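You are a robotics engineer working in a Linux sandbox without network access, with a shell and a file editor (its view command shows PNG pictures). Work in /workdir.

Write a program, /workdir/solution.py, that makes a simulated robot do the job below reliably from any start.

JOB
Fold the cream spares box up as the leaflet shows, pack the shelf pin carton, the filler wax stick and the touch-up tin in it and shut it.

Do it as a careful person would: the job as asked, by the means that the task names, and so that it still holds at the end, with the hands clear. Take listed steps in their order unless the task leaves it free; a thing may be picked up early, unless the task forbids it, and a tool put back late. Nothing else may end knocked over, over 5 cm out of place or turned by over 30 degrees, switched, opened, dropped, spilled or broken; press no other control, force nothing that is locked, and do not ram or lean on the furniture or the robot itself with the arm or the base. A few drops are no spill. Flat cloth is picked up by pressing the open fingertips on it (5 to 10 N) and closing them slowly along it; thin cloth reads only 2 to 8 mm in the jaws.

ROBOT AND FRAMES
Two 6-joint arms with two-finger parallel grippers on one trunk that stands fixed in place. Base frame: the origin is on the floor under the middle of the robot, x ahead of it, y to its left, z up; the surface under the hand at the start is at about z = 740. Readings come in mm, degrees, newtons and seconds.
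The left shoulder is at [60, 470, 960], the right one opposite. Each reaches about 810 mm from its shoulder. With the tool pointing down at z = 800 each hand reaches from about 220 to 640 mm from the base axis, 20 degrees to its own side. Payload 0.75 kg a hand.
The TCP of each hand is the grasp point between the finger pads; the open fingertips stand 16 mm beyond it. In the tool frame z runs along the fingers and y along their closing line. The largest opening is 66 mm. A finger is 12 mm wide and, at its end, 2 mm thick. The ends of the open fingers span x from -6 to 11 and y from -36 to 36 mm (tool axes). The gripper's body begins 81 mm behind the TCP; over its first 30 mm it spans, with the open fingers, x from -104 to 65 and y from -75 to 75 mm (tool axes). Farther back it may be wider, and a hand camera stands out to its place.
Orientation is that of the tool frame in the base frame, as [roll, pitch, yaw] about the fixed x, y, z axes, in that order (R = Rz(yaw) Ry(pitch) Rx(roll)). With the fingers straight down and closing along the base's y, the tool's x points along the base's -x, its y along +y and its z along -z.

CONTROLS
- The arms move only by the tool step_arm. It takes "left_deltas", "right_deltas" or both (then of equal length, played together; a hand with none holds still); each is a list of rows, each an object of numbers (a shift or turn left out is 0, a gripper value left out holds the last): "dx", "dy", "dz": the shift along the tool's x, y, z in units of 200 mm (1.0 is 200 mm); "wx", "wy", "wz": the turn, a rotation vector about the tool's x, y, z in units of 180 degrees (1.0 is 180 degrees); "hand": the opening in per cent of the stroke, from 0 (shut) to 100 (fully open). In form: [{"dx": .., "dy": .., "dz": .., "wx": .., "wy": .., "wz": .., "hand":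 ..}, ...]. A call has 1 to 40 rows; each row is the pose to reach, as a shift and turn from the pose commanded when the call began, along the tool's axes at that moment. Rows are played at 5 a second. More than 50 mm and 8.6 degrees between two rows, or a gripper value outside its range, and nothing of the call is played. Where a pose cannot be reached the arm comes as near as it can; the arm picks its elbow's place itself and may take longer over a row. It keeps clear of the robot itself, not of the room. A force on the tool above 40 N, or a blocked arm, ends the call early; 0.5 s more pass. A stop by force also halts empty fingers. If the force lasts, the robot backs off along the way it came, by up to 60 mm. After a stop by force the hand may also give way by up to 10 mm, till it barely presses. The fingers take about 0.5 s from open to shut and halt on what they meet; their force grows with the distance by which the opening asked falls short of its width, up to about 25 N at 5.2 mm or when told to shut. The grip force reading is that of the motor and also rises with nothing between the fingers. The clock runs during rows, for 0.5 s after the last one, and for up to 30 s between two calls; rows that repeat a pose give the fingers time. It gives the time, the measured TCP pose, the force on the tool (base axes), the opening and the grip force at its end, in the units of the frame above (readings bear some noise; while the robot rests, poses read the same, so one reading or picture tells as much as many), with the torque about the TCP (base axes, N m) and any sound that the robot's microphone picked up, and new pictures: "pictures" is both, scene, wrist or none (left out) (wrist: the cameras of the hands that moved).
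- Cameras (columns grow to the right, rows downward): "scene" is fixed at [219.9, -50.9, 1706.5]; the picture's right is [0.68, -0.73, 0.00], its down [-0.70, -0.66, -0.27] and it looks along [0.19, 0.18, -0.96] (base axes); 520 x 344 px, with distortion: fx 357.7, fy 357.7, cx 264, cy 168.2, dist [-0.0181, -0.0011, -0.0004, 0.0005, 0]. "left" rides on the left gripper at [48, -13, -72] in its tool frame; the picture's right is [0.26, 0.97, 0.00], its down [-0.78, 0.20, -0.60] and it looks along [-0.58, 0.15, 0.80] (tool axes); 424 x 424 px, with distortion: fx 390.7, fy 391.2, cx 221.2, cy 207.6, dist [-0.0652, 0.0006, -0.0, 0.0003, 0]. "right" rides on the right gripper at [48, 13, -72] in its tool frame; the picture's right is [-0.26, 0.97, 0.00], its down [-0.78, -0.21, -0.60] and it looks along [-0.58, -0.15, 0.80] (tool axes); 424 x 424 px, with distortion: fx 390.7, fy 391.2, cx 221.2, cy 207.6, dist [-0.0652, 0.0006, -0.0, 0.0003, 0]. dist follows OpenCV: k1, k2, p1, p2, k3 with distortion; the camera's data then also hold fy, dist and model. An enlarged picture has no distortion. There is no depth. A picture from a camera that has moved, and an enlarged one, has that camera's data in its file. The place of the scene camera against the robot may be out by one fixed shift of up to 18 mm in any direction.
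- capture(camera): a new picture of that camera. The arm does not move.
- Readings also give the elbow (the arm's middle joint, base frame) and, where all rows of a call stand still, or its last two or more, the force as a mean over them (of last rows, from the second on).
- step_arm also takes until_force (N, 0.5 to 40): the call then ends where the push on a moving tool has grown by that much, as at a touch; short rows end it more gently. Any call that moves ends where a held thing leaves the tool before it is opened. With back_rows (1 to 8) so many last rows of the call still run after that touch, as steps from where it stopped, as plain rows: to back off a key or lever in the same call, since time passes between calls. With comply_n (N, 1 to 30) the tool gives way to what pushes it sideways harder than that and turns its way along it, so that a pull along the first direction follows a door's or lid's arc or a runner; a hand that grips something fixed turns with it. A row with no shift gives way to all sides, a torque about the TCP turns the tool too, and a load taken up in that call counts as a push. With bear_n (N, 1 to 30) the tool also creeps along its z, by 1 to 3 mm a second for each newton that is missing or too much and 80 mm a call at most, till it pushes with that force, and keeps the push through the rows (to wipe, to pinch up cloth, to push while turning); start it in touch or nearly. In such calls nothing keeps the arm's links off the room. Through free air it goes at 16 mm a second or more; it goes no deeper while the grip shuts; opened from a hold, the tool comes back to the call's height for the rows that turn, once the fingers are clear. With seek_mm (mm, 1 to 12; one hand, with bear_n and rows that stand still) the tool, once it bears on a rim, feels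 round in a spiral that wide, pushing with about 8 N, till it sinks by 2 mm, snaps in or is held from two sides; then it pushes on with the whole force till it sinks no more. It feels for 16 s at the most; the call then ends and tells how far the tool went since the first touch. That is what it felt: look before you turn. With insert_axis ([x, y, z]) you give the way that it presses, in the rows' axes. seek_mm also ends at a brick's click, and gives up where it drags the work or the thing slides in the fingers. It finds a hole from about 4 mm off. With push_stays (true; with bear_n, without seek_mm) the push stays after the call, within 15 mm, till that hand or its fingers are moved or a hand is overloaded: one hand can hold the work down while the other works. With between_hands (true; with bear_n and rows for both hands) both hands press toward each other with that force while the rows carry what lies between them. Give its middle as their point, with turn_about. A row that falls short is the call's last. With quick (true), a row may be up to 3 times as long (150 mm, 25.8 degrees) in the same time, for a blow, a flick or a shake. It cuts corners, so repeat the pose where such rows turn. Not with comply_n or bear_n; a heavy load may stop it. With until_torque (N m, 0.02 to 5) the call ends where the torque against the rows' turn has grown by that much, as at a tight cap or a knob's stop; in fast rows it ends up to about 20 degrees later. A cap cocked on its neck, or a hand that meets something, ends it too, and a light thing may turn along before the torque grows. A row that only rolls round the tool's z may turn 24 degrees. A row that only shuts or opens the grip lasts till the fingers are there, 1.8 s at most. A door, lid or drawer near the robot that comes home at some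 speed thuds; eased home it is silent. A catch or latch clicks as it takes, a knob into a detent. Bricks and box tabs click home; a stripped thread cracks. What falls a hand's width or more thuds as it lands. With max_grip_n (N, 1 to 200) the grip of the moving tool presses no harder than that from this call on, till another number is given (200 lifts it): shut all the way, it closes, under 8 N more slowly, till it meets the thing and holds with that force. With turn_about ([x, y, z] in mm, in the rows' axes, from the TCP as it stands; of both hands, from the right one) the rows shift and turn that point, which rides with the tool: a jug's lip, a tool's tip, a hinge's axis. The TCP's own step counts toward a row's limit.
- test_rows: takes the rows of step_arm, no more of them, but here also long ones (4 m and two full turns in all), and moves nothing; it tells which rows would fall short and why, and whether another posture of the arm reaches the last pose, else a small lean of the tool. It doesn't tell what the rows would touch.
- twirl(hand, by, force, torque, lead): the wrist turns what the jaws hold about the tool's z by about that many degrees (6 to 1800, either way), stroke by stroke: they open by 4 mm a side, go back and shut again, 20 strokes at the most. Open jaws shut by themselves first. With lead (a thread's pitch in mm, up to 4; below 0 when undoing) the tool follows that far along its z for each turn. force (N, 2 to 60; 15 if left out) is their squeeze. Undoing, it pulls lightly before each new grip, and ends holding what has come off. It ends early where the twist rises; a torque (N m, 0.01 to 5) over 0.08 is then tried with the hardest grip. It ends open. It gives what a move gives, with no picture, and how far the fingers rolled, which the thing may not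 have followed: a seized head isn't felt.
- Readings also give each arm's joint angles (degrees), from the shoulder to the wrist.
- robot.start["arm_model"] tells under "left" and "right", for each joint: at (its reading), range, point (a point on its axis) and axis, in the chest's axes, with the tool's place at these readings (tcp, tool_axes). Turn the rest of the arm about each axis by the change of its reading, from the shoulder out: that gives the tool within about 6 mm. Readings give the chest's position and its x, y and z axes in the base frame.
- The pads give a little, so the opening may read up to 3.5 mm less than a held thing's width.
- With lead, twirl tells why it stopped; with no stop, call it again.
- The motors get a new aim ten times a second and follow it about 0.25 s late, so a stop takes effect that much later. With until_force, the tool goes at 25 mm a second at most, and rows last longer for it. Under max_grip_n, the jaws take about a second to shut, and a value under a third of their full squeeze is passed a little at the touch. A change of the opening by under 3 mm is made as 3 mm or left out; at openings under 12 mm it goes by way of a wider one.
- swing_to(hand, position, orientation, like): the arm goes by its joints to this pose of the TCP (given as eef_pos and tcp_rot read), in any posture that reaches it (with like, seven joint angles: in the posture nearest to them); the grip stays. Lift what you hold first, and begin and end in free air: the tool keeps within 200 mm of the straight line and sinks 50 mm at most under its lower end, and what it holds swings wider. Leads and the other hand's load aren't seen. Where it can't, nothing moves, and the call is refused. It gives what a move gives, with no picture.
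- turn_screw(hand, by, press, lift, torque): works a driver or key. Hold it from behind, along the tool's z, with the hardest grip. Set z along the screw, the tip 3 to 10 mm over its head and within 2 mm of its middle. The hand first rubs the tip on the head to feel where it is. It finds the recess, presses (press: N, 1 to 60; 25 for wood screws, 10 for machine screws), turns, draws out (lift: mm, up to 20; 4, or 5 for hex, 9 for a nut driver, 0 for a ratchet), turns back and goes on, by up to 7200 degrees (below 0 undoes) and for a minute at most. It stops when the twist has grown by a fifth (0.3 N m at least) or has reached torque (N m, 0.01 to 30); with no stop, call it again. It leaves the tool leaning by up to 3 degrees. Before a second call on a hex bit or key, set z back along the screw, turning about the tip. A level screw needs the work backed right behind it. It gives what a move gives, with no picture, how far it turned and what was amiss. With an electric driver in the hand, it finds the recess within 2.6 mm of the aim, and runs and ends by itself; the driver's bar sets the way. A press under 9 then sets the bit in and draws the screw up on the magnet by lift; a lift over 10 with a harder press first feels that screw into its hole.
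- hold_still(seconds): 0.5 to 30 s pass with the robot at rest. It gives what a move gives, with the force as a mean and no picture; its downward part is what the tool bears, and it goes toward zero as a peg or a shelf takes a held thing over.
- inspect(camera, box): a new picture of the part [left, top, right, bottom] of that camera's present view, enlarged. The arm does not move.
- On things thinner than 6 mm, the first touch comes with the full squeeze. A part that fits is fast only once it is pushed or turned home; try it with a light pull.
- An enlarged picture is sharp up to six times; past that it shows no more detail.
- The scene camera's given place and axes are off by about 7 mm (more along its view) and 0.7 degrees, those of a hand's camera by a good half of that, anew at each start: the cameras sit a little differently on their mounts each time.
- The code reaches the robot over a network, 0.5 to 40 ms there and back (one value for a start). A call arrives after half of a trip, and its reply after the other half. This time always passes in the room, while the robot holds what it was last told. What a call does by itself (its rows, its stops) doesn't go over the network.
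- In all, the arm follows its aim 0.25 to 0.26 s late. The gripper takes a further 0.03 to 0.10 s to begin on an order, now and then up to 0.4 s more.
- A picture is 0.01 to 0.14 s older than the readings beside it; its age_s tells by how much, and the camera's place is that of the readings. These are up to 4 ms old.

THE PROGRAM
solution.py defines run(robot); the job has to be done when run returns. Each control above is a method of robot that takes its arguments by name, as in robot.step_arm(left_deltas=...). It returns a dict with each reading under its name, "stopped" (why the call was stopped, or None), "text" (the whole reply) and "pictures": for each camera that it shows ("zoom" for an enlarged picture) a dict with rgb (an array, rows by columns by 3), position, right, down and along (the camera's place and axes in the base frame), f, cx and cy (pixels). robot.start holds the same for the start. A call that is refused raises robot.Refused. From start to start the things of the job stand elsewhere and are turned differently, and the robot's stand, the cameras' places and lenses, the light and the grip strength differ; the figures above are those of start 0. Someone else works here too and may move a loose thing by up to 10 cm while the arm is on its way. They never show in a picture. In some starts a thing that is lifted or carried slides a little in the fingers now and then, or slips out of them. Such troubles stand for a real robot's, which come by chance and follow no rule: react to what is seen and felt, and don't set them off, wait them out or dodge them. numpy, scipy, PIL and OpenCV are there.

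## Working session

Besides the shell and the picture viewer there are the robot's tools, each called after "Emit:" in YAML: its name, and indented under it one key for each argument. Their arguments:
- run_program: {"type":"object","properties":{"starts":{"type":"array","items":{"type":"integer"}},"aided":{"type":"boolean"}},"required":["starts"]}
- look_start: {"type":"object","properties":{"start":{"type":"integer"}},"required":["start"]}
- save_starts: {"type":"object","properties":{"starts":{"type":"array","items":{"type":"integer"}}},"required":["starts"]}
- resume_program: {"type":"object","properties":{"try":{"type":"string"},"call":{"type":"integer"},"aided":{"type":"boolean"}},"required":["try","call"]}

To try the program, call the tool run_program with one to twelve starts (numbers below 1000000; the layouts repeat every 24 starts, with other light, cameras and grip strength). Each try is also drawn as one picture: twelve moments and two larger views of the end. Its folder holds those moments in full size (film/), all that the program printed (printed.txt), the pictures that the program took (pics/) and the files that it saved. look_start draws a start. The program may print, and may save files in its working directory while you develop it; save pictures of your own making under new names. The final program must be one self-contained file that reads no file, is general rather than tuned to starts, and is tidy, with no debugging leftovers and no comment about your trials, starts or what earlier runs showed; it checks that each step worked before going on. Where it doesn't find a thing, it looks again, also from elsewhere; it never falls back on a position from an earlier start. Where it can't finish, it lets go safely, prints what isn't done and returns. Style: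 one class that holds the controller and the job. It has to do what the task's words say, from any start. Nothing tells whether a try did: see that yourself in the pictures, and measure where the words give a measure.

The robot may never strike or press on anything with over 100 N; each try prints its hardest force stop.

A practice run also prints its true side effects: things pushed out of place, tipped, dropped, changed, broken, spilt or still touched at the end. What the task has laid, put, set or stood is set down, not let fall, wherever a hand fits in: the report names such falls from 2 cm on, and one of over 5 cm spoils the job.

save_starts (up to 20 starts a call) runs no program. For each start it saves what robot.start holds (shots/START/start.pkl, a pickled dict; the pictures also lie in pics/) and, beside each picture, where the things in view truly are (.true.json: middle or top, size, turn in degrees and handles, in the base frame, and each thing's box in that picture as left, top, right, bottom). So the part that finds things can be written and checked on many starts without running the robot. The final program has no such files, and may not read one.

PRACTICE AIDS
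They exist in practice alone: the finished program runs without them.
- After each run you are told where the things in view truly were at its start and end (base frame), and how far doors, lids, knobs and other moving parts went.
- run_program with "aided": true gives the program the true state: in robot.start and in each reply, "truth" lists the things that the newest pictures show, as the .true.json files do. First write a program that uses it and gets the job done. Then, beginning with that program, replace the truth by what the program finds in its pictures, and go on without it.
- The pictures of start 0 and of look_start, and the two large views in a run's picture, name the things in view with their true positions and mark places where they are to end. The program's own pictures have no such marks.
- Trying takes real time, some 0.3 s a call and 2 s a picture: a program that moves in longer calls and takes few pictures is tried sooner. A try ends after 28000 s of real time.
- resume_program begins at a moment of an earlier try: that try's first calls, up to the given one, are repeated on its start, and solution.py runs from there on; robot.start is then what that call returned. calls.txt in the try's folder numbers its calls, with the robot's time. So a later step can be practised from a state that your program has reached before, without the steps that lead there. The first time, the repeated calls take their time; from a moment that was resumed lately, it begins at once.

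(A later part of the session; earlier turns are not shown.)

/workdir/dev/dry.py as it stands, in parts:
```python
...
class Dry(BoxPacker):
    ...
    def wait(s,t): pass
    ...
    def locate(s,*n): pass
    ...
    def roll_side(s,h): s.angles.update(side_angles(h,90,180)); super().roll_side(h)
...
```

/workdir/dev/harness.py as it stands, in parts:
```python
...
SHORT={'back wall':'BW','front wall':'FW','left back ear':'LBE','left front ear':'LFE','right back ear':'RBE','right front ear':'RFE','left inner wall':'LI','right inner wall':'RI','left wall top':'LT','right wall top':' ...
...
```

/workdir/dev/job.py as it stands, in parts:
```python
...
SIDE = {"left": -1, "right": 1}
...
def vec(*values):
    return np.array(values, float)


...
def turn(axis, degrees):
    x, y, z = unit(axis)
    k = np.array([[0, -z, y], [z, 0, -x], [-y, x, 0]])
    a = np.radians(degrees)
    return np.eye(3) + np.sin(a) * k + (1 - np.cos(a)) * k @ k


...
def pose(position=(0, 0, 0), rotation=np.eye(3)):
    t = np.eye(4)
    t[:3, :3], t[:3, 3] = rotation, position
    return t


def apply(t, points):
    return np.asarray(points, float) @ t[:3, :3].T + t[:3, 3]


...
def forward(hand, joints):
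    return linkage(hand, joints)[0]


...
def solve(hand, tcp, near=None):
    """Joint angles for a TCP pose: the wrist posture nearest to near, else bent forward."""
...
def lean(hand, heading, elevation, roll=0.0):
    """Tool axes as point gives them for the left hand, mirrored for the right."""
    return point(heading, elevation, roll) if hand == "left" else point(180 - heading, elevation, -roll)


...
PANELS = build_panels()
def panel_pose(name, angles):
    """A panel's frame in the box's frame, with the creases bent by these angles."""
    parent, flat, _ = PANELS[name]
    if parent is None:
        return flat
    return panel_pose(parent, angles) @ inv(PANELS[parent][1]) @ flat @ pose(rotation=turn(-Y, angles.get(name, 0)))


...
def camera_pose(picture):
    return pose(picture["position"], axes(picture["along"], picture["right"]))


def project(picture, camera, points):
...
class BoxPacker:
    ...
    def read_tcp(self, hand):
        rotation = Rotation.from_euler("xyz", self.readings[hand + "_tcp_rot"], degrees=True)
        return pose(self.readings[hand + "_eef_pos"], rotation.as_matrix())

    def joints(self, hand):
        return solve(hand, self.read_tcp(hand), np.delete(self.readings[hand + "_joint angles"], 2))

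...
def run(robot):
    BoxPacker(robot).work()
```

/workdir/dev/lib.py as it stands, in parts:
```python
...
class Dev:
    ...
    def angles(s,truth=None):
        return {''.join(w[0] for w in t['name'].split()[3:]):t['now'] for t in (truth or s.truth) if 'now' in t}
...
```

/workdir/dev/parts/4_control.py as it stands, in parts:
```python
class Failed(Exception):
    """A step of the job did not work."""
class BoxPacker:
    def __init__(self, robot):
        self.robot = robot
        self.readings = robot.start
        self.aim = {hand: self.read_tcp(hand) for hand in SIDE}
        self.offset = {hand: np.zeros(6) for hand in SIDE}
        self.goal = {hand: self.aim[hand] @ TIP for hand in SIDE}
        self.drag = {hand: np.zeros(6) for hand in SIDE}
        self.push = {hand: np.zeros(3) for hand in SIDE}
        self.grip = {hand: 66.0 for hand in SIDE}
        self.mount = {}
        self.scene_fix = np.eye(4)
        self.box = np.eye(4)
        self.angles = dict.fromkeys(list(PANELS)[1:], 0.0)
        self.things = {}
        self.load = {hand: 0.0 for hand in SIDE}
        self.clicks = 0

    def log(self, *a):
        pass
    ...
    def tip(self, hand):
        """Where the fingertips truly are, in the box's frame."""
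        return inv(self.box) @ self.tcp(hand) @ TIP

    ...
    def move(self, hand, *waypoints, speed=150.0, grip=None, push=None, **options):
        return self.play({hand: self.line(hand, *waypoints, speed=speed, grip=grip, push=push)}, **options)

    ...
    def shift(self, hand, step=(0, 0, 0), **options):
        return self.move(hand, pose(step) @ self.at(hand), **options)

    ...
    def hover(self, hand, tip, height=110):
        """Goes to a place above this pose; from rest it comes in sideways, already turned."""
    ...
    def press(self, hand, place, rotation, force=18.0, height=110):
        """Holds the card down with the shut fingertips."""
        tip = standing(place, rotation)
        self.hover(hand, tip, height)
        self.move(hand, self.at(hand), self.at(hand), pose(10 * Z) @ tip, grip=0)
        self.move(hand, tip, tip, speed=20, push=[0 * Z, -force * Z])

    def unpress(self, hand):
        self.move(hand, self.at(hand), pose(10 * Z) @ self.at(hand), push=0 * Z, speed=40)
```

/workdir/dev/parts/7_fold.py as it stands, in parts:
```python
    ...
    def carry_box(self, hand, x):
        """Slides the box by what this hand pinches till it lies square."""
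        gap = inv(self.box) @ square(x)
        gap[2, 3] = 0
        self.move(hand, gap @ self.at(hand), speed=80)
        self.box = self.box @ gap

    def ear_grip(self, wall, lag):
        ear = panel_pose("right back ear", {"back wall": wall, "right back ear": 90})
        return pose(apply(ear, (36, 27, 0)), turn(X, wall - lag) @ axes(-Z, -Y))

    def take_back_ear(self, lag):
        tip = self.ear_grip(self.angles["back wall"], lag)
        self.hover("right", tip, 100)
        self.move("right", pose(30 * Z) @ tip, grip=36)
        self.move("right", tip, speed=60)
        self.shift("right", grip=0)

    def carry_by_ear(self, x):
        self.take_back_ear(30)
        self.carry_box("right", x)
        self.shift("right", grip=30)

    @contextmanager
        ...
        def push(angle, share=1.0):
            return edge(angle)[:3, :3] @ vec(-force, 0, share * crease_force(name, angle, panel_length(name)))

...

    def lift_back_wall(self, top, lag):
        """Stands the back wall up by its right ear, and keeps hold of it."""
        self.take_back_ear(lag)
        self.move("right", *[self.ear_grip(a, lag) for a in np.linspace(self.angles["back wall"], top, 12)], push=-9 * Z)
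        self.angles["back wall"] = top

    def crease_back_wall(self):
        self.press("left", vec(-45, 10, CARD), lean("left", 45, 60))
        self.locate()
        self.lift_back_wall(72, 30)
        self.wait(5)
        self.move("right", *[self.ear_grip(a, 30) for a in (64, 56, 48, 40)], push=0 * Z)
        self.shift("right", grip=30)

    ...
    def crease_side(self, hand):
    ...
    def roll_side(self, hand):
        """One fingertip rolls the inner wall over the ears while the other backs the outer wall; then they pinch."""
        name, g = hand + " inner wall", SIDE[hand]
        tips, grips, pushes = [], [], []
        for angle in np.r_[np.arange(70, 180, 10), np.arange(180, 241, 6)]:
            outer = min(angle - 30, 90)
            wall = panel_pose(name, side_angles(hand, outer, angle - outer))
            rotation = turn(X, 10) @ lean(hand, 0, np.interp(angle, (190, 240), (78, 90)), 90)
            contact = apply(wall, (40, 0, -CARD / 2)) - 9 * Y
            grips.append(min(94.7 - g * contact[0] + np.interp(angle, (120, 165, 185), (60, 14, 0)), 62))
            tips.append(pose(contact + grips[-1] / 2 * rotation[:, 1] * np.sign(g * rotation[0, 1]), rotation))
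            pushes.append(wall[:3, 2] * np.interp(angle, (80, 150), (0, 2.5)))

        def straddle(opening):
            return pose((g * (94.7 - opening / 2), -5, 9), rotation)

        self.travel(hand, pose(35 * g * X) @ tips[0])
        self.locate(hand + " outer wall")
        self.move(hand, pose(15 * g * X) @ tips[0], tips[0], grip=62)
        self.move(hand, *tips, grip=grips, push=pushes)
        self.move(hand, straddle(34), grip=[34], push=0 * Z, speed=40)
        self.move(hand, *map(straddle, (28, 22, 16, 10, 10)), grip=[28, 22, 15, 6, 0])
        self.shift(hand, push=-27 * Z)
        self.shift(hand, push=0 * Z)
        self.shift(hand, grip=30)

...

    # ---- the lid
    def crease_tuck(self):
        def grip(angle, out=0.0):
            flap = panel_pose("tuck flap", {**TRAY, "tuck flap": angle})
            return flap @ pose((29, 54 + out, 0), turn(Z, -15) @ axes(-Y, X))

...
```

```bash
cd /workdir && cat dev/harness.py dev/build.sh dev/l.sh dev/g.sh dev/mv.py dev/mont.py dev/dry.py dev/clear.py solution.py; ls runs | tail -12; ls runs/052_start1 | head
```

```text
"""Dev only: logging, records, checkpoints, truth-based sight."""
import pickle, time, os, glob, traceback, sys
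from lib import true_box
from job import *
SHORT={'back wall':'BW','front wall':'FW','left back ear':'LBE','left front ear':'LFE','right back ear':'RBE','right front ear':'RFE','left inner wall':'LI','right inner wall':'RI','left wall top':'LT','right wall top':'RT','left outer wall':'LO','right outer wall':'RO','lid':'LID','tuck flap':'TUCK','left lid wing':'LW','right lid wing':'RW'}
def where(n=3): return '/'.join([f.name for f in traceback.extract_stack() if f.filename.endswith('job.py') and f.name not in('work','attempt','move','shift','play','call','look','__enter__','__exit__','<listcomp>')][-n:])
class Harness(BoxPacker):
    stop_after=None; tries=9
    def __init__(s,robot):
        s._f=open('log.txt','w'); s._t0=time.time(); s._rec=[]; s._moves=[]; s.n=0; s._truth=None; s.known={}; s.items={}; s.step=0; s.raw_box=None
        super().__init__(robot); s.note(robot.start); s.resumed=None
        if robot.start.get('clock',0)>0:
            key=s._key(robot.start); fs=sorted(glob.glob(f'/workdir/runs/*/ck_*_{key}.pkl'))
            if not fs:
                st=os.getcwd().split('_start')[-1].split('_')[0]
                fs=sorted(glob.glob(f'/workdir/runs/*_start{st}/ck_*.pkl'),key=lambda f:(-round(abs(float(f.split('_')[-2])-robot.start['clock']),0),f))
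            s.__dict__.update(pickle.load(open(fs[-1],'rb'))); s.resumed=fs[-1]; s.log('resumed',fs[-1],key)
    def _key(s,r): return f"{r['clock']:.1f}_{round(r['left_eef_pos'][0])}"
    def log(s,*a):
        np.set_printoptions(precision=1,suppress=True,linewidth=250)
        print(f"[{s.n} {s.readings.get('clock',0):.0f}s]",*[round(float(x),2) if isinstance(x,(float,np.floating)) else x for x in a],file=s._f,flush=True)
    def note(s,r):
        t=r.get('truth')
        if not t: return
        s._truth=t; s.known.update({x['name'][17:]:x['now'] for x in t if 'now' in x}); s.items.update({x['name']:x for x in t if x['name'] in THINGS})
        b=[x for x in t if x['name']=='cream spares box']
        if b: s.raw_box=true_box(t,all(abs(a)<2 for a in s.known.values())); s.tilt=b[0]['tilt']
    def true_box(s): return s.gauge@s.raw_box
    def true_thing(s,n): x=s.items[n]; return s.gauge@pose((*x['centre'][:2],x['foot_top_z'][0]),turn(Z,x['yaw']))
    def call(s,control,**k):
        try: r=super().call(control,**k)
        except s.robot.Refused as e: s.n+=1; s.log('! REFUSED',control,where(),e); raise
        s.n+=1; s.note(r)
        if r.get('stopped'): s.log('! STOPPED',where(),r['stopped'])
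        ex=[l for l in r['text'].split('\n') if not l.startswith(('left_','right_','chest','clock','taken','stops so far')) and 'times; it has' not in l and 'joints allow' not in l and (r.get('stopped') or '##') not in l]
        if ex: s.log('! text:',where(),ex)
        for c,p in (r.get('pictures') or {}).items():
            s._rec.append(dict(n=s.n,cam=k.get('camera',c),pic=p,known=dict(s.known),items=dict(s.items),raw_box=s.raw_box,gauge=getattr(s,'gauge',None),angles=dict(s.angles),things=dict(s.things),read={a:b for a,b in s.readings.items() if a not in('pictures','text','truth','arm_model')},box=s.box.copy(),offset=dict(s.offset),mount=dict(s.mount),scene_fix=s.scene_fix.copy(),tag=getattr(s,'tag',None),where=where(),step=s.step))
        return r
    def play(s,paths,**k):
        a0=dict(s.known); b0=s.raw_box; start={h:(s.goal[h],0,s.grip[h]) for h in SIDE}
        try: return super().play(paths,**k)
        finally:
            s._moves.append(dict(n=s.n,where=where(),box=s.box.copy(),paths={h:[start[h]]+list(paths.get(h,[])) for h in SIDE},a0=a0,a1=dict(s.known)))
            o=[]
            for h in paths:
                T=s.tip(h); o+=[h[0],T[:3,3],'e',T[:3,3]-s.at(h)[:3,3],'F',(s.box[:3,:3].T@s.readings[h+'_force']).round().astype(int),'w',s.opening(h)]
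            o+=[f'{SHORT[k]}={v:.0f}' for k,v in s.known.items() if abs(v-a0.get(k,0))>1.2]
            if b0 is not None:
                D=inv(b0)@s.raw_box
                if norm(D[:2,3])>1.5 or abs(D[1,0])>.012 or s.tilt>1: o+=['BOXMOVE',D[:2,3],rotvec(D[:3,:3])[2],'tilt',s.tilt]
            s.log(' .',where(),*o)
    def attempt(s,name,action,done):
        count=[0]
        def act():
            count[0]+=1
            if count[0]>s.tries: raise KeyError('dev: too many tries')
            s.log('DO',name,count[0])
            try: action()
            except Exception as e: s.log('! FAIL',repr(e)[:200],[f'{x.name}:{x.lineno}' for x in traceback.extract_tb(e.__traceback__)][1:]); raise
        a0=dict(s.known); super().attempt(name,act,done); s.step+=1
        if count[0]:
            s.checkpoint(); s.log('DONE',s.step,name,'x',count[0],*[f'{SHORT[k]}={v:.0f}' for k,v in s.known.items() if abs(v-a0.get(k,0))>1.5],'box',s.box[:2,3],rotvec(s.box[:3,:3])[2])
    def checkpoint(s):
        r=s.call('hold_still',seconds=0.5)
        pickle.dump({k:v for k,v in s.__dict__.items() if not k.startswith('_') and k not in('robot','readings')},open(f'ck_{s.n}_s{s.step}_{s._key(r)}.pkl','wb'))
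    def survey(s):
        if s.resumed: return
        super().survey()
        if s.raw_box is not None: s.gauge=s.box@inv(s.raw_box); s.log('gauge',apply(s.gauge,s.raw_box[:3,3])-s.raw_box[:3,3],rotvec(s.gauge[:3,:3]))
        s.checkpoint(); s.log('DONE survey')
    def steps(s): return super().steps()[s.step:s.stop_after]
    def main(s,f=None):
        try: (f or s.work)()
        except Exception as e: s.log('! CRASH',traceback.format_exc(limit=-2))
        pickle.dump(s._rec,open('rec.pkl','wb')); pickle.dump(s._moves,open('moves.pkl','wb')); s.log('END step',s.step,'real time',time.time()-s._t0,'cpu',time.process_time())
class Aided(Harness):
    def window(s,points):
        p=s.scene_picture; px=project(p,s.scene_fix@camera_pose(p),points)
        return np.r_[np.maximum(px.min(0)-12,0),np.minimum(px.max(0)+12,(520,344))]
    def locate(s,*names):
        if getattr(s,'_seen',None)!=len(s._moves):
            s.tag=('locate',s.n,names)
            s.look('scene',s.window(np.vstack([apply(s.box@panel_pose(n,a),PANELS[n][2]) for n in PANELS for a in(s.angles,s.known)]))); s.look('left'); s.look('right'); s._seen=len(s._moves)
        s.box=s.true_box(); s.angles.update(s.known)
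    def find_thing(s,name):
        s.tag=('find',s.n,name); s.look('scene')
        for n in s.items: s.things[n]=s.true_thing(n)
        s.look('scene',s.window(apply(s.things[name],lattice((-40,-40,0),(40,40,0),80))))
        s.log('thing',name,s.thing(name)[:3,3],rotvec(s.thing(name)[:3,:3])[2],'tilt',s.items[name]['tilt'])
    def sight_thing(s,name,hand):
        s.tag=('sight',s.n,name); s.look(hand); s.things[name]=s.true_thing(name); return True
    def is_table(s,spot): return True
#!/bin/bash
cd /workdir/dev && cat parts/[1-8]_*.py > job.py && python3 -c "import job"
#!/bin/bash
N=$(ls /workdir/runs | tail -1 | cut -c1-3); for D in $(ls -dv /workdir/runs/${3:-$N}_*); do echo == $D; grep -E "${2:-.}" $D/log.txt | cut -c1-${1:-220}; done
#!/bin/bash
# g.sh run start from to [width]
awk -v a=$3 -v b=$4 '{n=substr($1,2)+0} n>=a&&n<=b' /workdir/runs/$1_start$2/log.txt | sed -E 's/ +/ /g; s/\[ /[/g; s/ \]/]/g; s/ [0-9]+s\] \.?/]/; s/[a-z_]+\/([a-z_]+\/[a-z_]+)/\1/' | cut -c1-${5:-190} | head -${6:-45}
import sys,glob,pickle,re
sys.path.insert(0,'/workdir/dev')
def moves(run):
    for d in sorted(glob.glob(f'/workdir/runs/{run}_start*'),key=lambda d:int(d.split('start')[1])):
        yield d.split('start')[1],pickle.load(open(d+'/moves.pkl','rb'))
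import sys,glob
from PIL import Image,ImageDraw
# mont.py run cols scale [ids...]  -> tmp/a.png
run=sorted(glob.glob(f'/workdir/runs/{sys.argv[1]}*'))[-1]; cols=int(sys.argv[2]); sc=float(sys.argv[3])
fs=sorted(f for f in glob.glob(run+'/pics/*.png') if '/000_' not in f)
if len(sys.argv)>4:
    sel=[]
    for a in sys.argv[4:]:
        if ':' in a: sel+=fs[slice(*[int(x) if x else None for x in a.split(':')])]
        else: sel+=[f for f in fs if f.split('/')[-1].startswith(a.zfill(3)+'_')]
    fs=sel
ims=[Image.open(f).convert('RGB') for f in fs]
w=int(max(i.width for i in ims)*sc); h=int(max(i.height for i in ims)*sc)
W=Image.new('RGB',(w*cols,h*((len(ims)+cols-1)//cols)))
for k,(f,i) in enumerate(zip(fs,ims)):
    if i.width==i.height: i=i.rotate(180)
    i=i.point(lambda v:int(255*(v/255)**0.75))
    i=i.resize((int(i.width*sc),int(i.height*sc)),Image.LANCZOS); ImageDraw.Draw(i).text((3,3),f.split('/')[-1][:-4],fill=(0,255,0))
    W.paste(i,((k%cols)*w,(k//cols)*h))
W.save('/workdir/tmp/a.png'); print(run,len(ims),W.size)
"""Dry run without the simulator: clearance and reach along every move."""
import os,sys,json,glob,traceback
from clear import *
from harness import where
class R:
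    class Refused(Exception): pass
class Dry(BoxPacker):
    def __init__(s,n,limit):
        import pickle; r=R(); r.start=pickle.load(open(f'/workdir/shots/{n}/start.pkl','rb')); super().__init__(r); s.limit=limit
        t={x['name']:x for x in json.load(open(f'/workdir/shots/{n}/pics/000_scene.true.json'))['things']}
        f=lambda x:pose((*x['centre'][:2],740),turn(Z,x['yaw'])); s.box=f(t['cream spares box']); s.things={k:f(t[k]) for k in THINGS}; s.far=apply(s.box,BLANK_EDGES[:,0])[:,0].max()+40; s.out={}; s.on=False; s.held=0
    def check(s,goal,grip):
        if not s.on: return
        for k,v in clearances({h:inv(s.box)@goal[h] for h in SIDE},{h:int(grip[h]/6)*6 for h in SIDE},s.angles,s.box,s.limit).items():
            d=s.out.setdefault(where(),{}); d[k]=min(v,d.get(k,99))
    def swing(s,h,tip):
        a,b=solve(h,s.goal[h]@inv(TIP)),solve(h,tip@inv(TIP))
        for k in np.linspace(0,1,9): s.check({**s.goal,h:forward(h,a+k*(b-a))@TIP},s.grip)
        s.goal[h]=tip
    def play(s,paths,**k):
        N=max(map(len,paths.values()))
        for i in sorted({*range(1,N,2),N-1}):
            for h,p in paths.items(): s.goal[h],s.push[h],s.grip[h]=p[min(i,len(p)-1)]
            s.check(s.goal,s.grip)
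    def tcp(s,h): return s.goal[h]@inv(TIP)
    def opening(s,h): return s.held
    def wait(s,t): pass
    def survey(s):
        for h in SIDE: s.park(h)
        s.on=True
    def locate(s,*n): pass
    def find_thing(s,n): s.held=THINGS[n][0][1]
    def sight_thing(s,n,h): return True
    def is_table(s,p): return True
    def transfer(s,n,h,hold,o,place): s.plans=getattr(s,'plans',[])+[f"{n.split()[-1]}>{(s.box@place)[:2,3].round().astype(int).tolist() if abs(place[0,3])>99 else h[0]}"]; super().transfer(n,h,hold,o,place)
    def pry(s,h,n,*a): super().pry(h,n,*a); s.angles[n]=20
    def sweep(s,h,n,*a):
        super().sweep(h,n,*a); s.angles.update({h+' outer wall':50} if 'inner' in n else {n:88,'left front ear':-19,'right front ear':-19} if n=='front wall' else {n:100 if 'front' in n else 90})
    def crease_back_wall(s): super().crease_back_wall(); s.angles['back wall']=int(os.environ.get('BW',44))
    def roll_side(s,h): s.angles.update(side_angles(h,90,180)); super().roll_side(h)
    def seat_side(s,h): super().seat_side(h); s.clicks+=2
    def crease_tuck(s): super().crease_tuck(); s.angles['tuck flap']=64
    def crease_wing(s,h): s.angles[h+' lid wing']=90; super().crease_wing(h)
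    def is_bent(s,n,a):
        if n=='lid' and a<70: s.angles.update({'lid':90,'tuck flap':90})
        return s.angles[n]>a
    def steps(s): return super().steps()
if __name__=='__main__':
    only=sys.argv[2] if len(sys.argv)>2 else ''
    for n in eval(sys.argv[1]):
        d=Dry(n,int(sys.argv[3]) if len(sys.argv)>3 else 5)
        if only:
            c=d.check; d.check=lambda *a:c(*a) if re.search(only,where(9)) else None
        import io,contextlib; o=io.StringIO()
        with contextlib.redirect_stdout(o): d.work()
        print(n,*getattr(d,"plans",[]),o.getvalue().replace('The box is folded, packed and shut.','').strip()[:150])
        for k,v in d.out.items(): print('  ',k,' '.join(f'{a}={b}' for a,b in v.items()))
"""Rough clearance check (dev only)."""
from job import *
from scipy.spatial import cKDTree
def _box(lo,hi,step=9):
    g=[np.linspace(a,b,max(2,int((b-a)/step)+1)) for a,b in zip(lo,hi)]
    P=np.stack(np.meshgrid(*g,indexing='ij'),-1).reshape(-1,3)
    return P[(np.isclose(P,lo)|np.isclose(P,hi)).any(1)]-TIP[:3,3]
BODY={'rail':_box((-18,-75,-111),(18,75,-81)),'d405':_box((-104,-23,-125),(-18,23,-81)),'cam':_box((18,-28,-111),(65,28,-72)),'wrist':_box((-28,-28,-215),(28,28,-111))}
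def parts(opening):
    f=[]
    for d in np.arange(14,98,7.):
        e=min(d,55)
        for s in(-1,1):
            for a in(-1,0,1):
                for o in(0,1):
                    p=finger_corner(opening,s,e,a,o); p[2]=16.5-d; f.append(p-TIP[:3,3])
    f=np.array(f)
    return {**BODY,'finger':f[f[:,2]<-30]}
def _panel_pts(n):
    o=PANELS[n][2]; x,y=np.meshgrid(np.arange(o[:,0].min(),o[:,0].max(),5.),np.arange(o[:,1].min(),o[:,1].max(),5.))
    P=np.c_[x.ravel(),y.ravel(),0*x.ravel()]; P=P[within(o,P)]
    return np.vstack([P]+[np.linspace(a,b,int(norm(b-a)/4)+2) for a,b in zip(o,np.roll(o,-1,0))])
PP={n:_panel_pts(n) for n in PANELS}
import functools
names=[n for n in PANELS for _ in PP[n]]
@functools.lru_cache(200)
def _tree(a): return cKDTree(np.vstack([apply(panel_pose(n,dict(a)),PP[n]) for n in PANELS]))
parts=functools.lru_cache(200)(parts)
def clearances(tips,grips,angles,box=None,limit=8):
    """tips in the box frame"""
    T=_tree(tuple(sorted(angles.items())))
    G={h:{k:apply(tips[h],p) for k,p in parts(grips[h]).items()} for h in tips}; out={}
    for h in G:
        for k,p in G[h].items():
            d,i=T.query(p,distance_upper_bound=45); j=d.argmin(); out[f'{h[0]}.{k}-{names[i[j]%len(names)]}']=d[j]-1.4
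            out[f'{h[0]}.{k}-table']=p[:,2].min()
        if box is not None:
            out[f'{h[0]}.reach']=600-stretch(h,box@tips[h]@inv(TIP))
            q=solve(h,box@tips[h]@inv(TIP)); m=np.minimum(q-JOINT_LOW,JOINT_HIGH-q); out[f'{h[0]}.q{m.argmin()+1}']=2*m.min(); out[f'{h[0]}.sing']=q[4]-3
            P=apply(box,np.vstack(list(G[h].values()))); out[f'{h[0]}.plate']=np.maximum(P[:,0]-182,P[:,2]-840).min()
    if len(G)==2:
        for k,p in G['left'].items():
            t=cKDTree(p)
            for m,q in G['right'].items(): out[f'l.{k}-r.{m}']=t.query(q,distance_upper_bound=45)[0].min()
    return {k:round(float(v)) for k,v in out.items() if v<limit}
import sys; sys.path.insert(0,'/workdir/dev')
from harness import *
def run(robot):
    Aided(robot).main()
048_start18
049_start18
050_start18
051_start18
052_start0
052_start1
052_start14
052_start19
052_start2
052_start20
052_start5
052_start9
calls.txt
ck_135_s4_178.3_363.pkl
ck_170_s5_238.9_363.pkl
ck_205_s6_299.5_363.pkl
ck_231_s7_341.5_362.pkl
ck_245_s8_358.2_362.pkl
ck_31_s0_33.9_335.pkl
ck_387_s9_574.9_363.pkl
ck_415_s10_621.8_363.pkl
ck_443_s11_669.0_364.pkl
```

```bash
cd /workdir && for s in 2 5; do echo == $s; grep -E "roll_side|seat_side|fold_side|click|DO lock|DONE 1[34]" runs/052_start$s/log.txt | sed -E 's/ +/ /g; s/\[ /[/g; s/ \]/]/g; s/ [0-9]+s\] \.?/]/; s/[a-z_]+\/([a-z_]+\/[a-z_]+)/\1/' | grep -vE "withdraw|crease_side|hover|travel" | cut -c1-150 | head -42; done
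```

```text
== 2
[350]DO lock the left side 1
[377] fold_side/unpress r [32.1 -7.5 13.6] e [-0.8 -1.6 -0.2] F [-5 4 -4] w 0.0
[380] lift_back_wall/take_back_ear r [90.4 57.5 76.5] e [0.5 0.6 0.1] F [-1 0 2] w 36.0
[381] lift_back_wall/take_back_ear r [90.8 57.4 45.8] e [0.9 0.5 -0.5] F [-1 1 3] w 36.0
[382] lift_back_wall/take_back_ear r [90.7 56.7 44.9] e [0.8 -0.1 -1.4] F [1 -3 2] w 1.9
[383] fold_side/lift_back_wall r [90.7 19.7 29.4] e [0.8 0.7 -0.2] F [1 -1 14] w 1.9 BW=88
[388] fold_side/roll_side l [-157.6 -9.9 83.3] e [-0.8 -0.8 -0.4] F [-5 -4 1] w 61.7 LI=23 LO=68
[389] fold_side/roll_side l [-83.3 -7.8 28.2] e [-3.2 1.2 -2.] F [-4 -3 3] w 29.4 LI=62 LT=92 LO=89 LFE=90 LBE=90
[390] fold_side/roll_side l [-78.5 -4.1 10.8] e [-0.8 0.9 1.8] F [-6 -4 5] w 32.9 LI=58 LT=98
[391] fold_side/roll_side l [-88.6 -3.2 11.5] e [1.1 1.8 2.5] F [7 3 -2] w 8.4 LI=111 LT=69 BOXMOVE [1.8 0.3] 0.24 tilt 0
[392] fold_side/roll_side l [-88.6 -3.4 11.2] e [1.1 1.6 2.2] F [3 2 17] w 8.4 LI=109 LT=71
[393] fold_side/roll_side l [-88.8 -3.5 11.1] e [0.9 1.5 2.1] F [5 3 -3] w 8.4
[394] fold_side/roll_side l [-89.8 -3. 11.2] e [-0.1 2. 2.2] F [3 3 -1] w 30.4 LT=70
[395] fold_side r [94.5 17.2 20.2] e [5. -2.1 -9.5] F [-2 2 -3] w 29.8 LI=94 LT=65 RFE=94 BOXMOVE [-10.7 -3.4] -2.45 tilt 0
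[407] seat_side/press l [-86.7 -21.6 75.4] e [1.3 0.4 0.3] F [1 1 2] w 0.0 LI=63 LT=45 LBE=99 BOXMOVE [-14.5 11.8] -31.23 tilt 0
[408] seat_side/press l [-101.5 -34.2 37.2] e [-13.5 -12.2 -27.8] F [0 1 2] w 0.0
[409] seat_side/unpress l [-88. -22.2 74.8] e [-0. -0.2 -0.2] F [-2 0 -4] w 0.0
[412] seat_side/press l [-88.1 1.3 75.6] e [-0.1 1.3 0.6] F [1 1 3] w 0.0
[413] seat_side/press l [-101.1 -10.9 36.7] e [-13.1 -10.9 -28.3] F [2 1 3] w 0.0 BW=44 FW=65
[414] seat_side/unpress l [-88.7 0.5 74.7] e [-0.7 0.5 -0.4] F [-1 0 -4] w 0.0 FW=70
[417] seat_side/press l [-87.7 -36.3 75.1] e [0.3 -1.3 0.] F [0 0 3] w 0.0
[418] seat_side/press l [-99.6 -48.4 38.9] e [-11.6 -13.4 -26.1] F [1 1 2] w 0.0 FW=56 BOXMOVE [-0.1 10.2] -1.44 tilt 13
[419] seat_side/unpress l [-86. -37.9 73.6] e [2. -2.9 -1.4] F [-1 -1 -4] w 0.0 FW=70 BOXMOVE [0.4 14.5] 0.97 tilt 43
[422]DO lock the left side 2
[433]DO lock the left side 3
[438] fold_side/unpress r [32.6 -7.1 12.9] e [0.6 -1.1 -0.9] F [-5 3 -4] w 0.0 RO=4
[441] lift_back_wall/take_back_ear r [89.2 46. 77.1] e [-0.7 -0.9 1.3] F [-1 0 3] w 36.0
[442] lift_back_wall/take_back_ear r [88.5 46.6 46.9] e [-1.4 -0.3 1.] F [-1 0 2] w 36.0
[443] lift_back_wall/take_back_ear r [88. 47.2 47.3] e [-1.9 0.3 1.5] F [-3 2 4] w 1.9 RO=5 RBE=88 BW=59 LID=-8 BOXMOVE [68.5 -39.2] 51.97 tilt 0
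[444] fold_side/lift_back_wall r [90.4 25.4 32.6] e [0.5 6.5 2.9] F [-1 2 16] w 1.9 RFE=95 BW=89 LID=-1 BOXMOVE [1.7 2.5] -3.28 tilt 0
[449] fold_side/roll_side l [-157.3 -15.5 77.4] e [-0.4 -6.5 -6.4] F [-4 -6 1] w 61.7
[450]! STOPPED fold_side/roll_side stopped in row 16 (left hand): the force on the tool passed its limit at 40 N (the readings are from after the stop
[450] fold_side/roll_side l [-76. -9.9 65.5] e [0. 0. 0.] F [0 0 4] w 45.0 LI=53 LT=65 LO=55 LFE=116 LBE=119 BOXMOVE [1.1 1.5] -0.96 tilt 0
[450]! FAIL Failed('stopped in row 16 (left hand): the force on the tool passed its limit at 40 N (the readings are from after the stop); the commande
[460]DO lock the left side 4
[465] fold_side/unpress r [31.2 -7.1 13.3] e [-0.8 -1.1 -0.4] F [-6 3 -4] w 0.0 BOXMOVE [-0. 0.] -0.0 tilt 32
[468] lift_back_wall/take_back_ear r [89.1 17.6 57.5] e [-0.8 -0.7 -1.4] F [-2 1 3] w 36.0 BOXMOVE [-0. 0.] 0.0 tilt 32
[469] lift_back_wall/take_back_ear r [90.5 16.8 27.8] e [0.6 -1.5 -1.1] F [2 -1 2] w 36.0 BOXMOVE [-0. 0.] 0.0 tilt 32
[470] lift_back_wall/take_back_ear r [90.5 16.9 27.7] e [0.6 -1.4 -1.2] F [2 0 1] w 0.0 BOXMOVE [-0. 0.] 0.0 tilt 32
[471] fold_side/lift_back_wall r [95.6 13.7 15.6] e [5.7 -5.2 -14.] F [1 -1 -5] w 0.0 BOXMOVE [-0. 0.] 0.0 tilt 32
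[476] fold_side/roll_side l [-158.1 -10.1 82.8] e [-1.2 -1. -0.9] F [-4 -4 0] w 61.7 BOXMOVE [8.7 4.8] 0.84 tilt 29
[477] fold_side/roll_side l [-56.9 -8.7 60.] e [23.1 0.3 29.8] F [-4 -7 28] w 35.6 LI=99 LT=17 LO=73 LFE=149 LBE=114 FW=92 BOXMOVE [29.8 20.1] -2.09 t
== 5
[298]DO lock the left side 1
[325] fold_side/unpress r [31.5 -6.7 13.9] e [-0.9 -0.8 0.1] F [-7 4 -4] w 0.0
[328] lift_back_wall/take_back_ear r [89.8 57.2 75.7] e [-0.1 0.8 -0.6] F [-1 1 2] w 36.0
[329] lift_back_wall/take_back_ear r [89.9 57.1 46.2] e [-0. 0.7 -0.1] F [-1 1 2] w 36.0
[330] lift_back_wall/take_back_ear r [90. 57.2 45.9] e [0.1 0.8 -0.4] F [-2 2 3] w 1.8
[331] fold_side/lift_back_wall r [90.5 20.3 30.] e [0.6 1.3 0.4] F [0 0 13] w 1.8 BW=88
[336] fold_side/roll_side l [-157.9 -8.5 82.8] e [-1. 0.6 -1.] F [-6 -3 2] w 61.9 LI=19 LO=68
[337] fold_side/roll_side l [-81.6 -7.5 30.2] e [-1.5 1.5 0.] F [-4 -3 3] w 29.2 LT=98 LI=52 LO=89 LFE=91 LBE=92
[338] fold_side/roll_side l [-78.5 -3.4 11.1] e [-0.8 1.6 2.1] F [-5 -3 5] w 32.8 LI=58
[339] fold_side/roll_side l [-88.4 -3.1 11.4] e [1.3 1.9 2.4] F [4 3 -3] w 8.2 LT=71 LI=109 BOXMOVE [1.5 0.8] 0.36 tilt 0
[340] fold_side/roll_side l [-88.2 -3.3 11.2] e [1.5 1.7 2.2] F [7 6 17] w 8.2
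[341] fold_side/roll_side l [-88.7 -3.6 11.5] e [1. 1.4 2.5] F [2 1 -3] w 8.2
[342] fold_side/roll_side l [-90.1 -3.9 11.5] e [-0.4 1.1 2.5] F [2 1 -2] w 30.1 LT=74 LI=105
[343] fold_side r [94.3 15.7 19.1] e [4. -2.8 -10.5] F [-2 1 -2] w 29.8 BW=82 BOXMOVE [-0.6 -3.] -0.62 tilt 0
[355] seat_side/press l [-87.7 -21.2 74.6] e [0.3 0.8 -0.4] F [1 1 3] w 0.0
[356]! text: seat_side/press ['heard: click, click']
[356] seat_side/press l [-87.6 -21.6 64.6] e [0.4 0.4 -0.4] F [-3 0 26] w 0.0 FW=88 LT=82 LI=98
[357] seat_side/unpress l [-87.4 -21.5 75.1] e [0.6 0.5 0.] F [0 1 -4] w 0.0 BW=86 LT=84 LI=95
[361]DONE 13 lock the left side x 1 BW=86 LT=84 LI=95 LO=90 LFE=90 LBE=90 box [350.9 1.4] -91.45
[361]DO lock the right side 1
[392] fold_side/roll_side r [157.7 -9.5 83.1] e [0.8 -0.5 -0.6] F [5 -3 0] w 62.2 RO=68 RT=3 RI=22
[393] fold_side/roll_side r [81.9 -7.9 29.9] e [1.9 1.1 -0.3] F [5 -3 4] w 29.0 RFE=90 RO=89 RT=98 RI=52
[394] fold_side/roll_side r [79.3 -3.5 11.4] e [1.6 1.5 2.4] F [5 -4 6] w 32.8 RI=58
[395] fold_side/roll_side r [90.3 -3. 12.6] e [0.6 2. 3.6] F [-5 3 0] w 8.3 RT=72 RI=108
[396] fold_side/roll_side r [90.6 -2.7 12.7] e [0.9 2.3 3.7] F [0 1 21] w 8.2
[397] fold_side/roll_side r [90.4 -3. 12.4] e [0.7 2. 3.4] F [-3 2 0] w 8.3
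[398] fold_side/roll_side r [90.4 -3. 12.4] e [0.7 2. 3.4] F [-4 2 -3] w 30.4 RT=74 RI=105
[410] seat_side/press r [86.7 -23.5 75.5] e [-1.3 -1.5 0.4] F [-2 0 2] w 0.0
[411]! text: seat_side/press ['heard: click, click']
[411] seat_side/press r [87.9 -22.7 63.9] e [-0.1 -0.7 -1.1] F [4 -1 26] w 0.0 FW=89 RT=89 BW=89 RI=91
[412] seat_side/unpress r [86.3 -24.1 75.2] e [-1.7 -2.1 0.2] F [-2 0 -4] w 0.0
[416]DONE 14 lock the right side x 1 RFE=90 RO=90 RT=89 BW=89 RI=91 box [348.9 2.7] -89.62
```

```bash
cd /workdir/dev && python3 - <<'E'
import re
def sub(f,a,b):
    s=open(f).read(); assert s.count(a)==1,(f,a,s.count(a)); open(f,'w').write(s.replace(a,b))
F='parts/7_fold.py'
sub(F,'''        self.take_back_ear(30)
        self.carry_box("right", x)
        self.shift("right", grip=30)
''','''        self.take_back_ear(self.angles["back wall"] - 4)
        self.carry_box("right", x)
        self.shift("right", grip=30)
''')
sub(F,'''    def lift_back_wall(self, top, lag):
        """Stands the back wall up by its right ear, and keeps hold of it."""
        self.take_back_ear(lag)
        self.move("right", *[self.ear_grip(a, lag) for a in np.linspace(self.angles["back wall"], top, 12)], push=-9 * Z)
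''','''    def lift_back_wall(self, top, lags):
        """Stands the back wall up by its right ear, and keeps hold of it."""
        self.take_back_ear(lags[0])
        way = map(self.ear_grip, np.linspace(self.angles["back wall"], top, 12), np.linspace(*lags, 12))
        self.move("right", *way, push=-9 * Z)
''')
sub(F,'''        self.lift_back_wall(72, 30)
        self.wait(5)
        self.move("right", *[self.ear_grip(a, 30) for a in (64, 56, 48, 40)], push=0 * Z)
''','''        self.lift_back_wall(83, (32, 42))
        self.wait(8)
        self.move("right", *[self.ear_grip(a, 42) for a in (76, 69, 62, 55, 48)], push=0 * Z)
''')
sub(F,'''
        def straddle(opening):
            return pose((g * (94.7 - opening / 2), -5, 9), rotation)

''','')
a=open(F).read(); i=a.index("        self.move(hand, straddle(34)"); j=a.index("    # ---- the lid")
open(F,'w').write(a[:i]+'''
    def pinch_side(self, hand):
        """Closes the double wall near its foot, little by little, and bears down so that the tabs find their slots."""
        def straddle(opening):
            return pose((SIDE[hand] * (94.7 - max(opening, 10) / 2), -5, 9), turn(X, 10) @ lean(hand, 0, 90, 90))

        if self.grip[hand] == 0:
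            self.hover(hand, straddle(40), 85)
            self.shift(hand, grip=40)
        self.move(hand, straddle(34), grip=[34], push=0 * Z, speed=40)
        grips = np.r_[28, 22, 17.6, np.repeat((14.4, 11.2, 8, 4.8), 2), 0]
        self.move(hand, *map(straddle, grips), grip=grips, push=[np.interp(g, (4, 12), (-16, 0)) * Z for g in grips])
        self.shift(hand, push=-27 * Z)
        self.shift(hand, push=0 * Z)
        self.shift(hand, grip=24)

    def seat_side(self, hand):
        """Pinches the wall and presses on its top till both tabs have clicked into the base."""
        for v, force in ((-22, 25), (-5, 29), (-30, 32), (5, 32)):
            if self.clicks < 2:
                self.pinch_side(hand)
            if self.clicks < 2:
                self.press(hand, vec(SIDE[hand] * 88, v, 64.5), turn(X, 10) @ lean(hand, 15, 90), force, 85)
                self.unpress(hand)

    def is_locked(self, hand):
        self.locate(hand + " outer wall")
        return hand in self.clicked and self.angles[hand + " outer wall"] > 80

    def fold_side(self, hand):
        self.crease_side(hand)
        if hand == "left":
            self.unpress("right")
            self.lift_back_wall(88, (54, 54))
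        self.clicks = 0
        self.roll_side(hand)
        self.seat_side(hand)
        if self.clicks >= 2:
            self.clicked.add(hand)
        if hand == "left":
            self.shift("right", push=0 * Z)
            self.shift("right", grip=16)

'''+a[j:])
F='parts/4_control.py'
sub(F,'''        self.clicks = 0
''','''        self.clicks = 0
        self.clicked = set()
''')
sub(F,'''        self.move(hand, tip, tip, speed=20, push=[0 * Z, -force * Z])
''','''        for push in (8, force):
            self.move(hand, tip, tip, speed=20, push=[self.push[hand], -push * Z])
            if not -6 < self.tip(hand)[2, 3] - tip[2, 3] < 8:
                raise Failed("the fingertips did not meet the card where it was seen")
''')
E
./build.sh && python3 dry.py '[18]' 'back_wall|fold_side|carry_by_ear' 6 | cut -c1-220 | head -30
```

```text
18 carton>[330, 340] stick>[490, 340] tin>[330, -340] carton>l stick>l tin>r 
   crease_back_wall/lift_back_wall r.plate=5
   crease_back_wall r.d405-tuck flap=0 r.d405-lid=0
   carry_by_ear/carry_box r.d405-tuck flap=1 r.finger-lid=0
   fold_side/lift_back_wall/take_back_ear r.d405-tuck flap=6
   fold_side/lift_back_wall r.d405-tuck flap=6 r.finger-right front ear=0
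   fold_side/roll_side/travel r.d405-tuck flap=6 r.finger-right front ear=0
   fold_side/roll_side r.d405-tuck flap=6 r.finger-right front ear=0 l.finger-left wall top=3 l.finger-left outer wall=0 r.finger-right outer wall=0
   fold_side/seat_side/pinch_side l.finger-left outer wall=0 r.d405-tuck flap=6 r.finger-right front ear=0 l.finger-left front ear=-1 l.finger-left inner wall=-1 r.finger-right outer wall=0
   seat_side/press/hover r.d405-tuck flap=6 r.finger-right front ear=0
   press/hover/travel r.d405-tuck flap=6 r.finger-right front ear=0 l.rail-tuck flap=1 r.rail-tuck flap=1
   fold_side/seat_side/press r.d405-tuck flap=6 r.finger-right front ear=0
   fold_side/seat_side/unpress r.d405-tuck flap=6 r.finger-right front ear=0
   seat_side/pinch_side/hover r.d405-tuck flap=6 r.finger-right front ear=0
   pinch_side/hover/travel r.d405-tuck flap=6 r.finger-right front ear=0
   fold_side r.d405-tuck flap=6 r.finger-right front ear=-1
```

```bash
cd /workdir/dev && sed -i 's/((-22, 25), (-5, 29), (-30, 32), (5, 32))/((-22, 25), (-15, 29), (-30, 32), (-15, 32))/' parts/7_fold.py && ./build.sh && python3 dry.py '[18]' 'seat_side' 6 | cut -c1-220 | head -30; grep -h click ../runs/05[012]_*/log.txt | sed -E 's/^\[[0-9]+ [0-9]+s\]//' | sort | uniq -c | head
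```

```text
18 carton>[330, 340] stick>[490, 340] tin>[330, -340] carton>l stick>l tin>r 
   fold_side/seat_side/pinch_side l.finger-left outer wall=0 r.d405-tuck flap=6 r.finger-right front ear=0 l.finger-left front ear=-1 l.finger-left inner wall=-1 r.finger-right outer wall=0
   seat_side/press/hover r.d405-tuck flap=6 r.finger-right front ear=0
   press/hover/travel r.d405-tuck flap=6 r.finger-right front ear=0
   fold_side/seat_side/press r.d405-tuck flap=6 r.finger-right front ear=0
   fold_side/seat_side/unpress r.d405-tuck flap=6 r.finger-right front ear=0
   seat_side/pinch_side/hover r.d405-tuck flap=6 r.finger-right front ear=0
   pinch_side/hover/travel r.d405-tuck flap=6 r.finger-right front ear=0
      4  ! text: fold_side/roll_side ['heard: click, click']
      6  ! text: fold_side/seat_side/press ['heard: click, click']
```

```bash
cd /workdir/dev && cat > data.py <<'E'
import sys,glob,pickle
sys.path.insert(0,'/workdir/dev')
from job import *
from harness import SHORT
def recs(run,start): return pickle.load(open(f'/workdir/runs/{run}_start{start}/rec.pkl','rb'))
def groups(run,start,kind='locate'):
    G={}
    for r in recs(run,start):
        if r['tag'] and r['tag'][0]==kind: G.setdefault(r['tag'],[]).append(r)
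    return list(G.values())
def cam_of(r):
    if r['cam']=='scene': return r['scene_fix']@camera_pose(r['pic'])
    h=r['cam']; R=r['read']; t=pose(R[h+'_eef_pos'],Rotation.from_euler('xyz',R[h+'_tcp_rot'],degrees=True).as_matrix())
    return forward(h,solve(h,t,np.delete(R[h+'_joint angles'],2))+r['offset'][h])@r['mount'][h]
def tbox(r): return r['gauge']@r['raw_box']
def draw(r,cam,box,angles,col=(0,255,0),im=None,k=1):
    if im is None: im=cv2.resize(r['pic']['rgb'],None,fx=k,fy=k,interpolation=cv2.INTER_CUBIC)
    for n in PANELS:
        o=PANELS[n][2]; o=np.vstack([np.linspace(a,b,5)[:-1] for a,b in zip(o,np.roll(o,-1,0))])
        px=(project(r['pic'],cam,apply(box@panel_pose(n,angles),o))+.5)*k-.5
        cv2.polylines(im,[(np.clip(px,-3000,3000)*8).astype(np.int32)],True,col,1,cv2.LINE_AA,3)
    return im
def sheet(ims,cols,h=300,name='a'):
    ims=[cv2.resize(i,None,fx=h/max(i.shape[:2]),fy=h/max(i.shape[:2]),interpolation=cv2.INTER_AREA) for i in ims]
    W=np.zeros((h*((len(ims)+cols-1)//cols),h*cols,3),np.uint8)
    for k,i in enumerate(ims): W[k//cols*h:k//cols*h+i.shape[0],k%cols*h:k%cols*h+i.shape[1]]=i if i.ndim==3 else i[...,None]
    cv2.imwrite(f'/workdir/tmp/{name}.png',W[...,::-1])
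def label(im,t):
    im=im.copy(); cv2.putText(im,t,(5,int(28*max(im.shape)/500)),0,.8*max(im.shape)/500,(0,255,255),2); return im
E
python3 - <<'E'
from data import *
G=groups('052',5)
for i,g in enumerate(G): print(i,g[0]['tag'][1:],g[0]['where'],g[0]['pic']['rgb'].shape[:2],round(g[0]['pic']['f']))
sheet([label(g[0]['pic']['rgb'],str(i)) for i,g in enumerate(G)][:24],6,300)
E
```

```text
0 (41, ()) is_square (347, 520) 844
1 (60, ()) is_square (347, 520) 875
2 (70, ()) crease_back_ear/raise_flap (347, 520) 875
3 (81, ('left back ear',)) crease_back_ear/raise_flap (347, 520) 875
4 (95, ('left back ear',)) is_bent (347, 520) 875
5 (105, ()) crease_back_ear/raise_flap (347, 520) 875
6 (116, ('right back ear',)) crease_back_ear/raise_flap (347, 520) 875
7 (130, ('right back ear',)) is_bent (347, 520) 875
8 (138, ()) crease_back_wall (347, 520) 875
9 (156, ('back wall',)) is_bent (347, 520) 807
10 (170, ()) is_square (347, 520) 845
11 (180, ()) crease_front_wall/raise_flap (347, 520) 845
12 (191, ('front wall',)) crease_front_wall/raise_flap (347, 520) 845
13 (202, ('front wall',)) crease_front_wall/raise_flap (347, 520) 850
14 (210, ()) crease_front_wall (347, 520) 891
15 (224, ('front wall',)) is_bent (347, 520) 891
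16 (232, ()) crease_front_ear (347, 520) 955
17 (252, ('left front ear',)) is_bent (347, 520) 948
18 (260, ()) crease_front_ear (347, 520) 961
19 (280, ('right front ear',)) is_bent (347, 520) 961
20 (294, ()) is_square (347, 520) 949
21 (304, ()) fold_side/crease_side/raise_flap (347, 520) 955
22 (315, ('left inner wall',)) fold_side/crease_side/raise_flap (347, 520) 955
23 (332, ('left outer wall',)) fold_side/roll_side (347, 520) 1091
24 (349, ()) fold_side (347, 520) 1205
25 (367, ()) fold_side/crease_side/raise_flap (347, 520) 1219
26 (378, ('right inner wall',)) fold_side/crease_side/raise_flap (347, 520) 1261
27 (388, ('right outer wall',)) fold_side/roll_side (347, 520) 1261
28 (404, ()) fold_side (347, 520) 1284
29 (416, ()) is_square (347, 520) 1272
30 (479, ('tuck flap',)) is_bent (347, 520) 1330
31 (488, ()) crease_tuck/holding_front_wall (347, 520) 1342
32 (508, ('tuck flap',)) is_bent (347, 520) 1342
33 (518, ()) crease_wing/holding_front_wall (347, 520) 1525
34 (537, ('left lid wing',)) is_bent (347, 520) 1509
35 (547, ()) crease_wing/holding_front_wall (347, 520) 1525
36 (566, ('right lid wing',)) is_bent (347, 520) 1509
37 (574, ()) shut_lid (347, 520) 1509
38 (585, ('lid',)) shut_lid/is_bent (347, 520) 1509
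39 (599, ('lid',)) is_bent (347, 520) 1900
```

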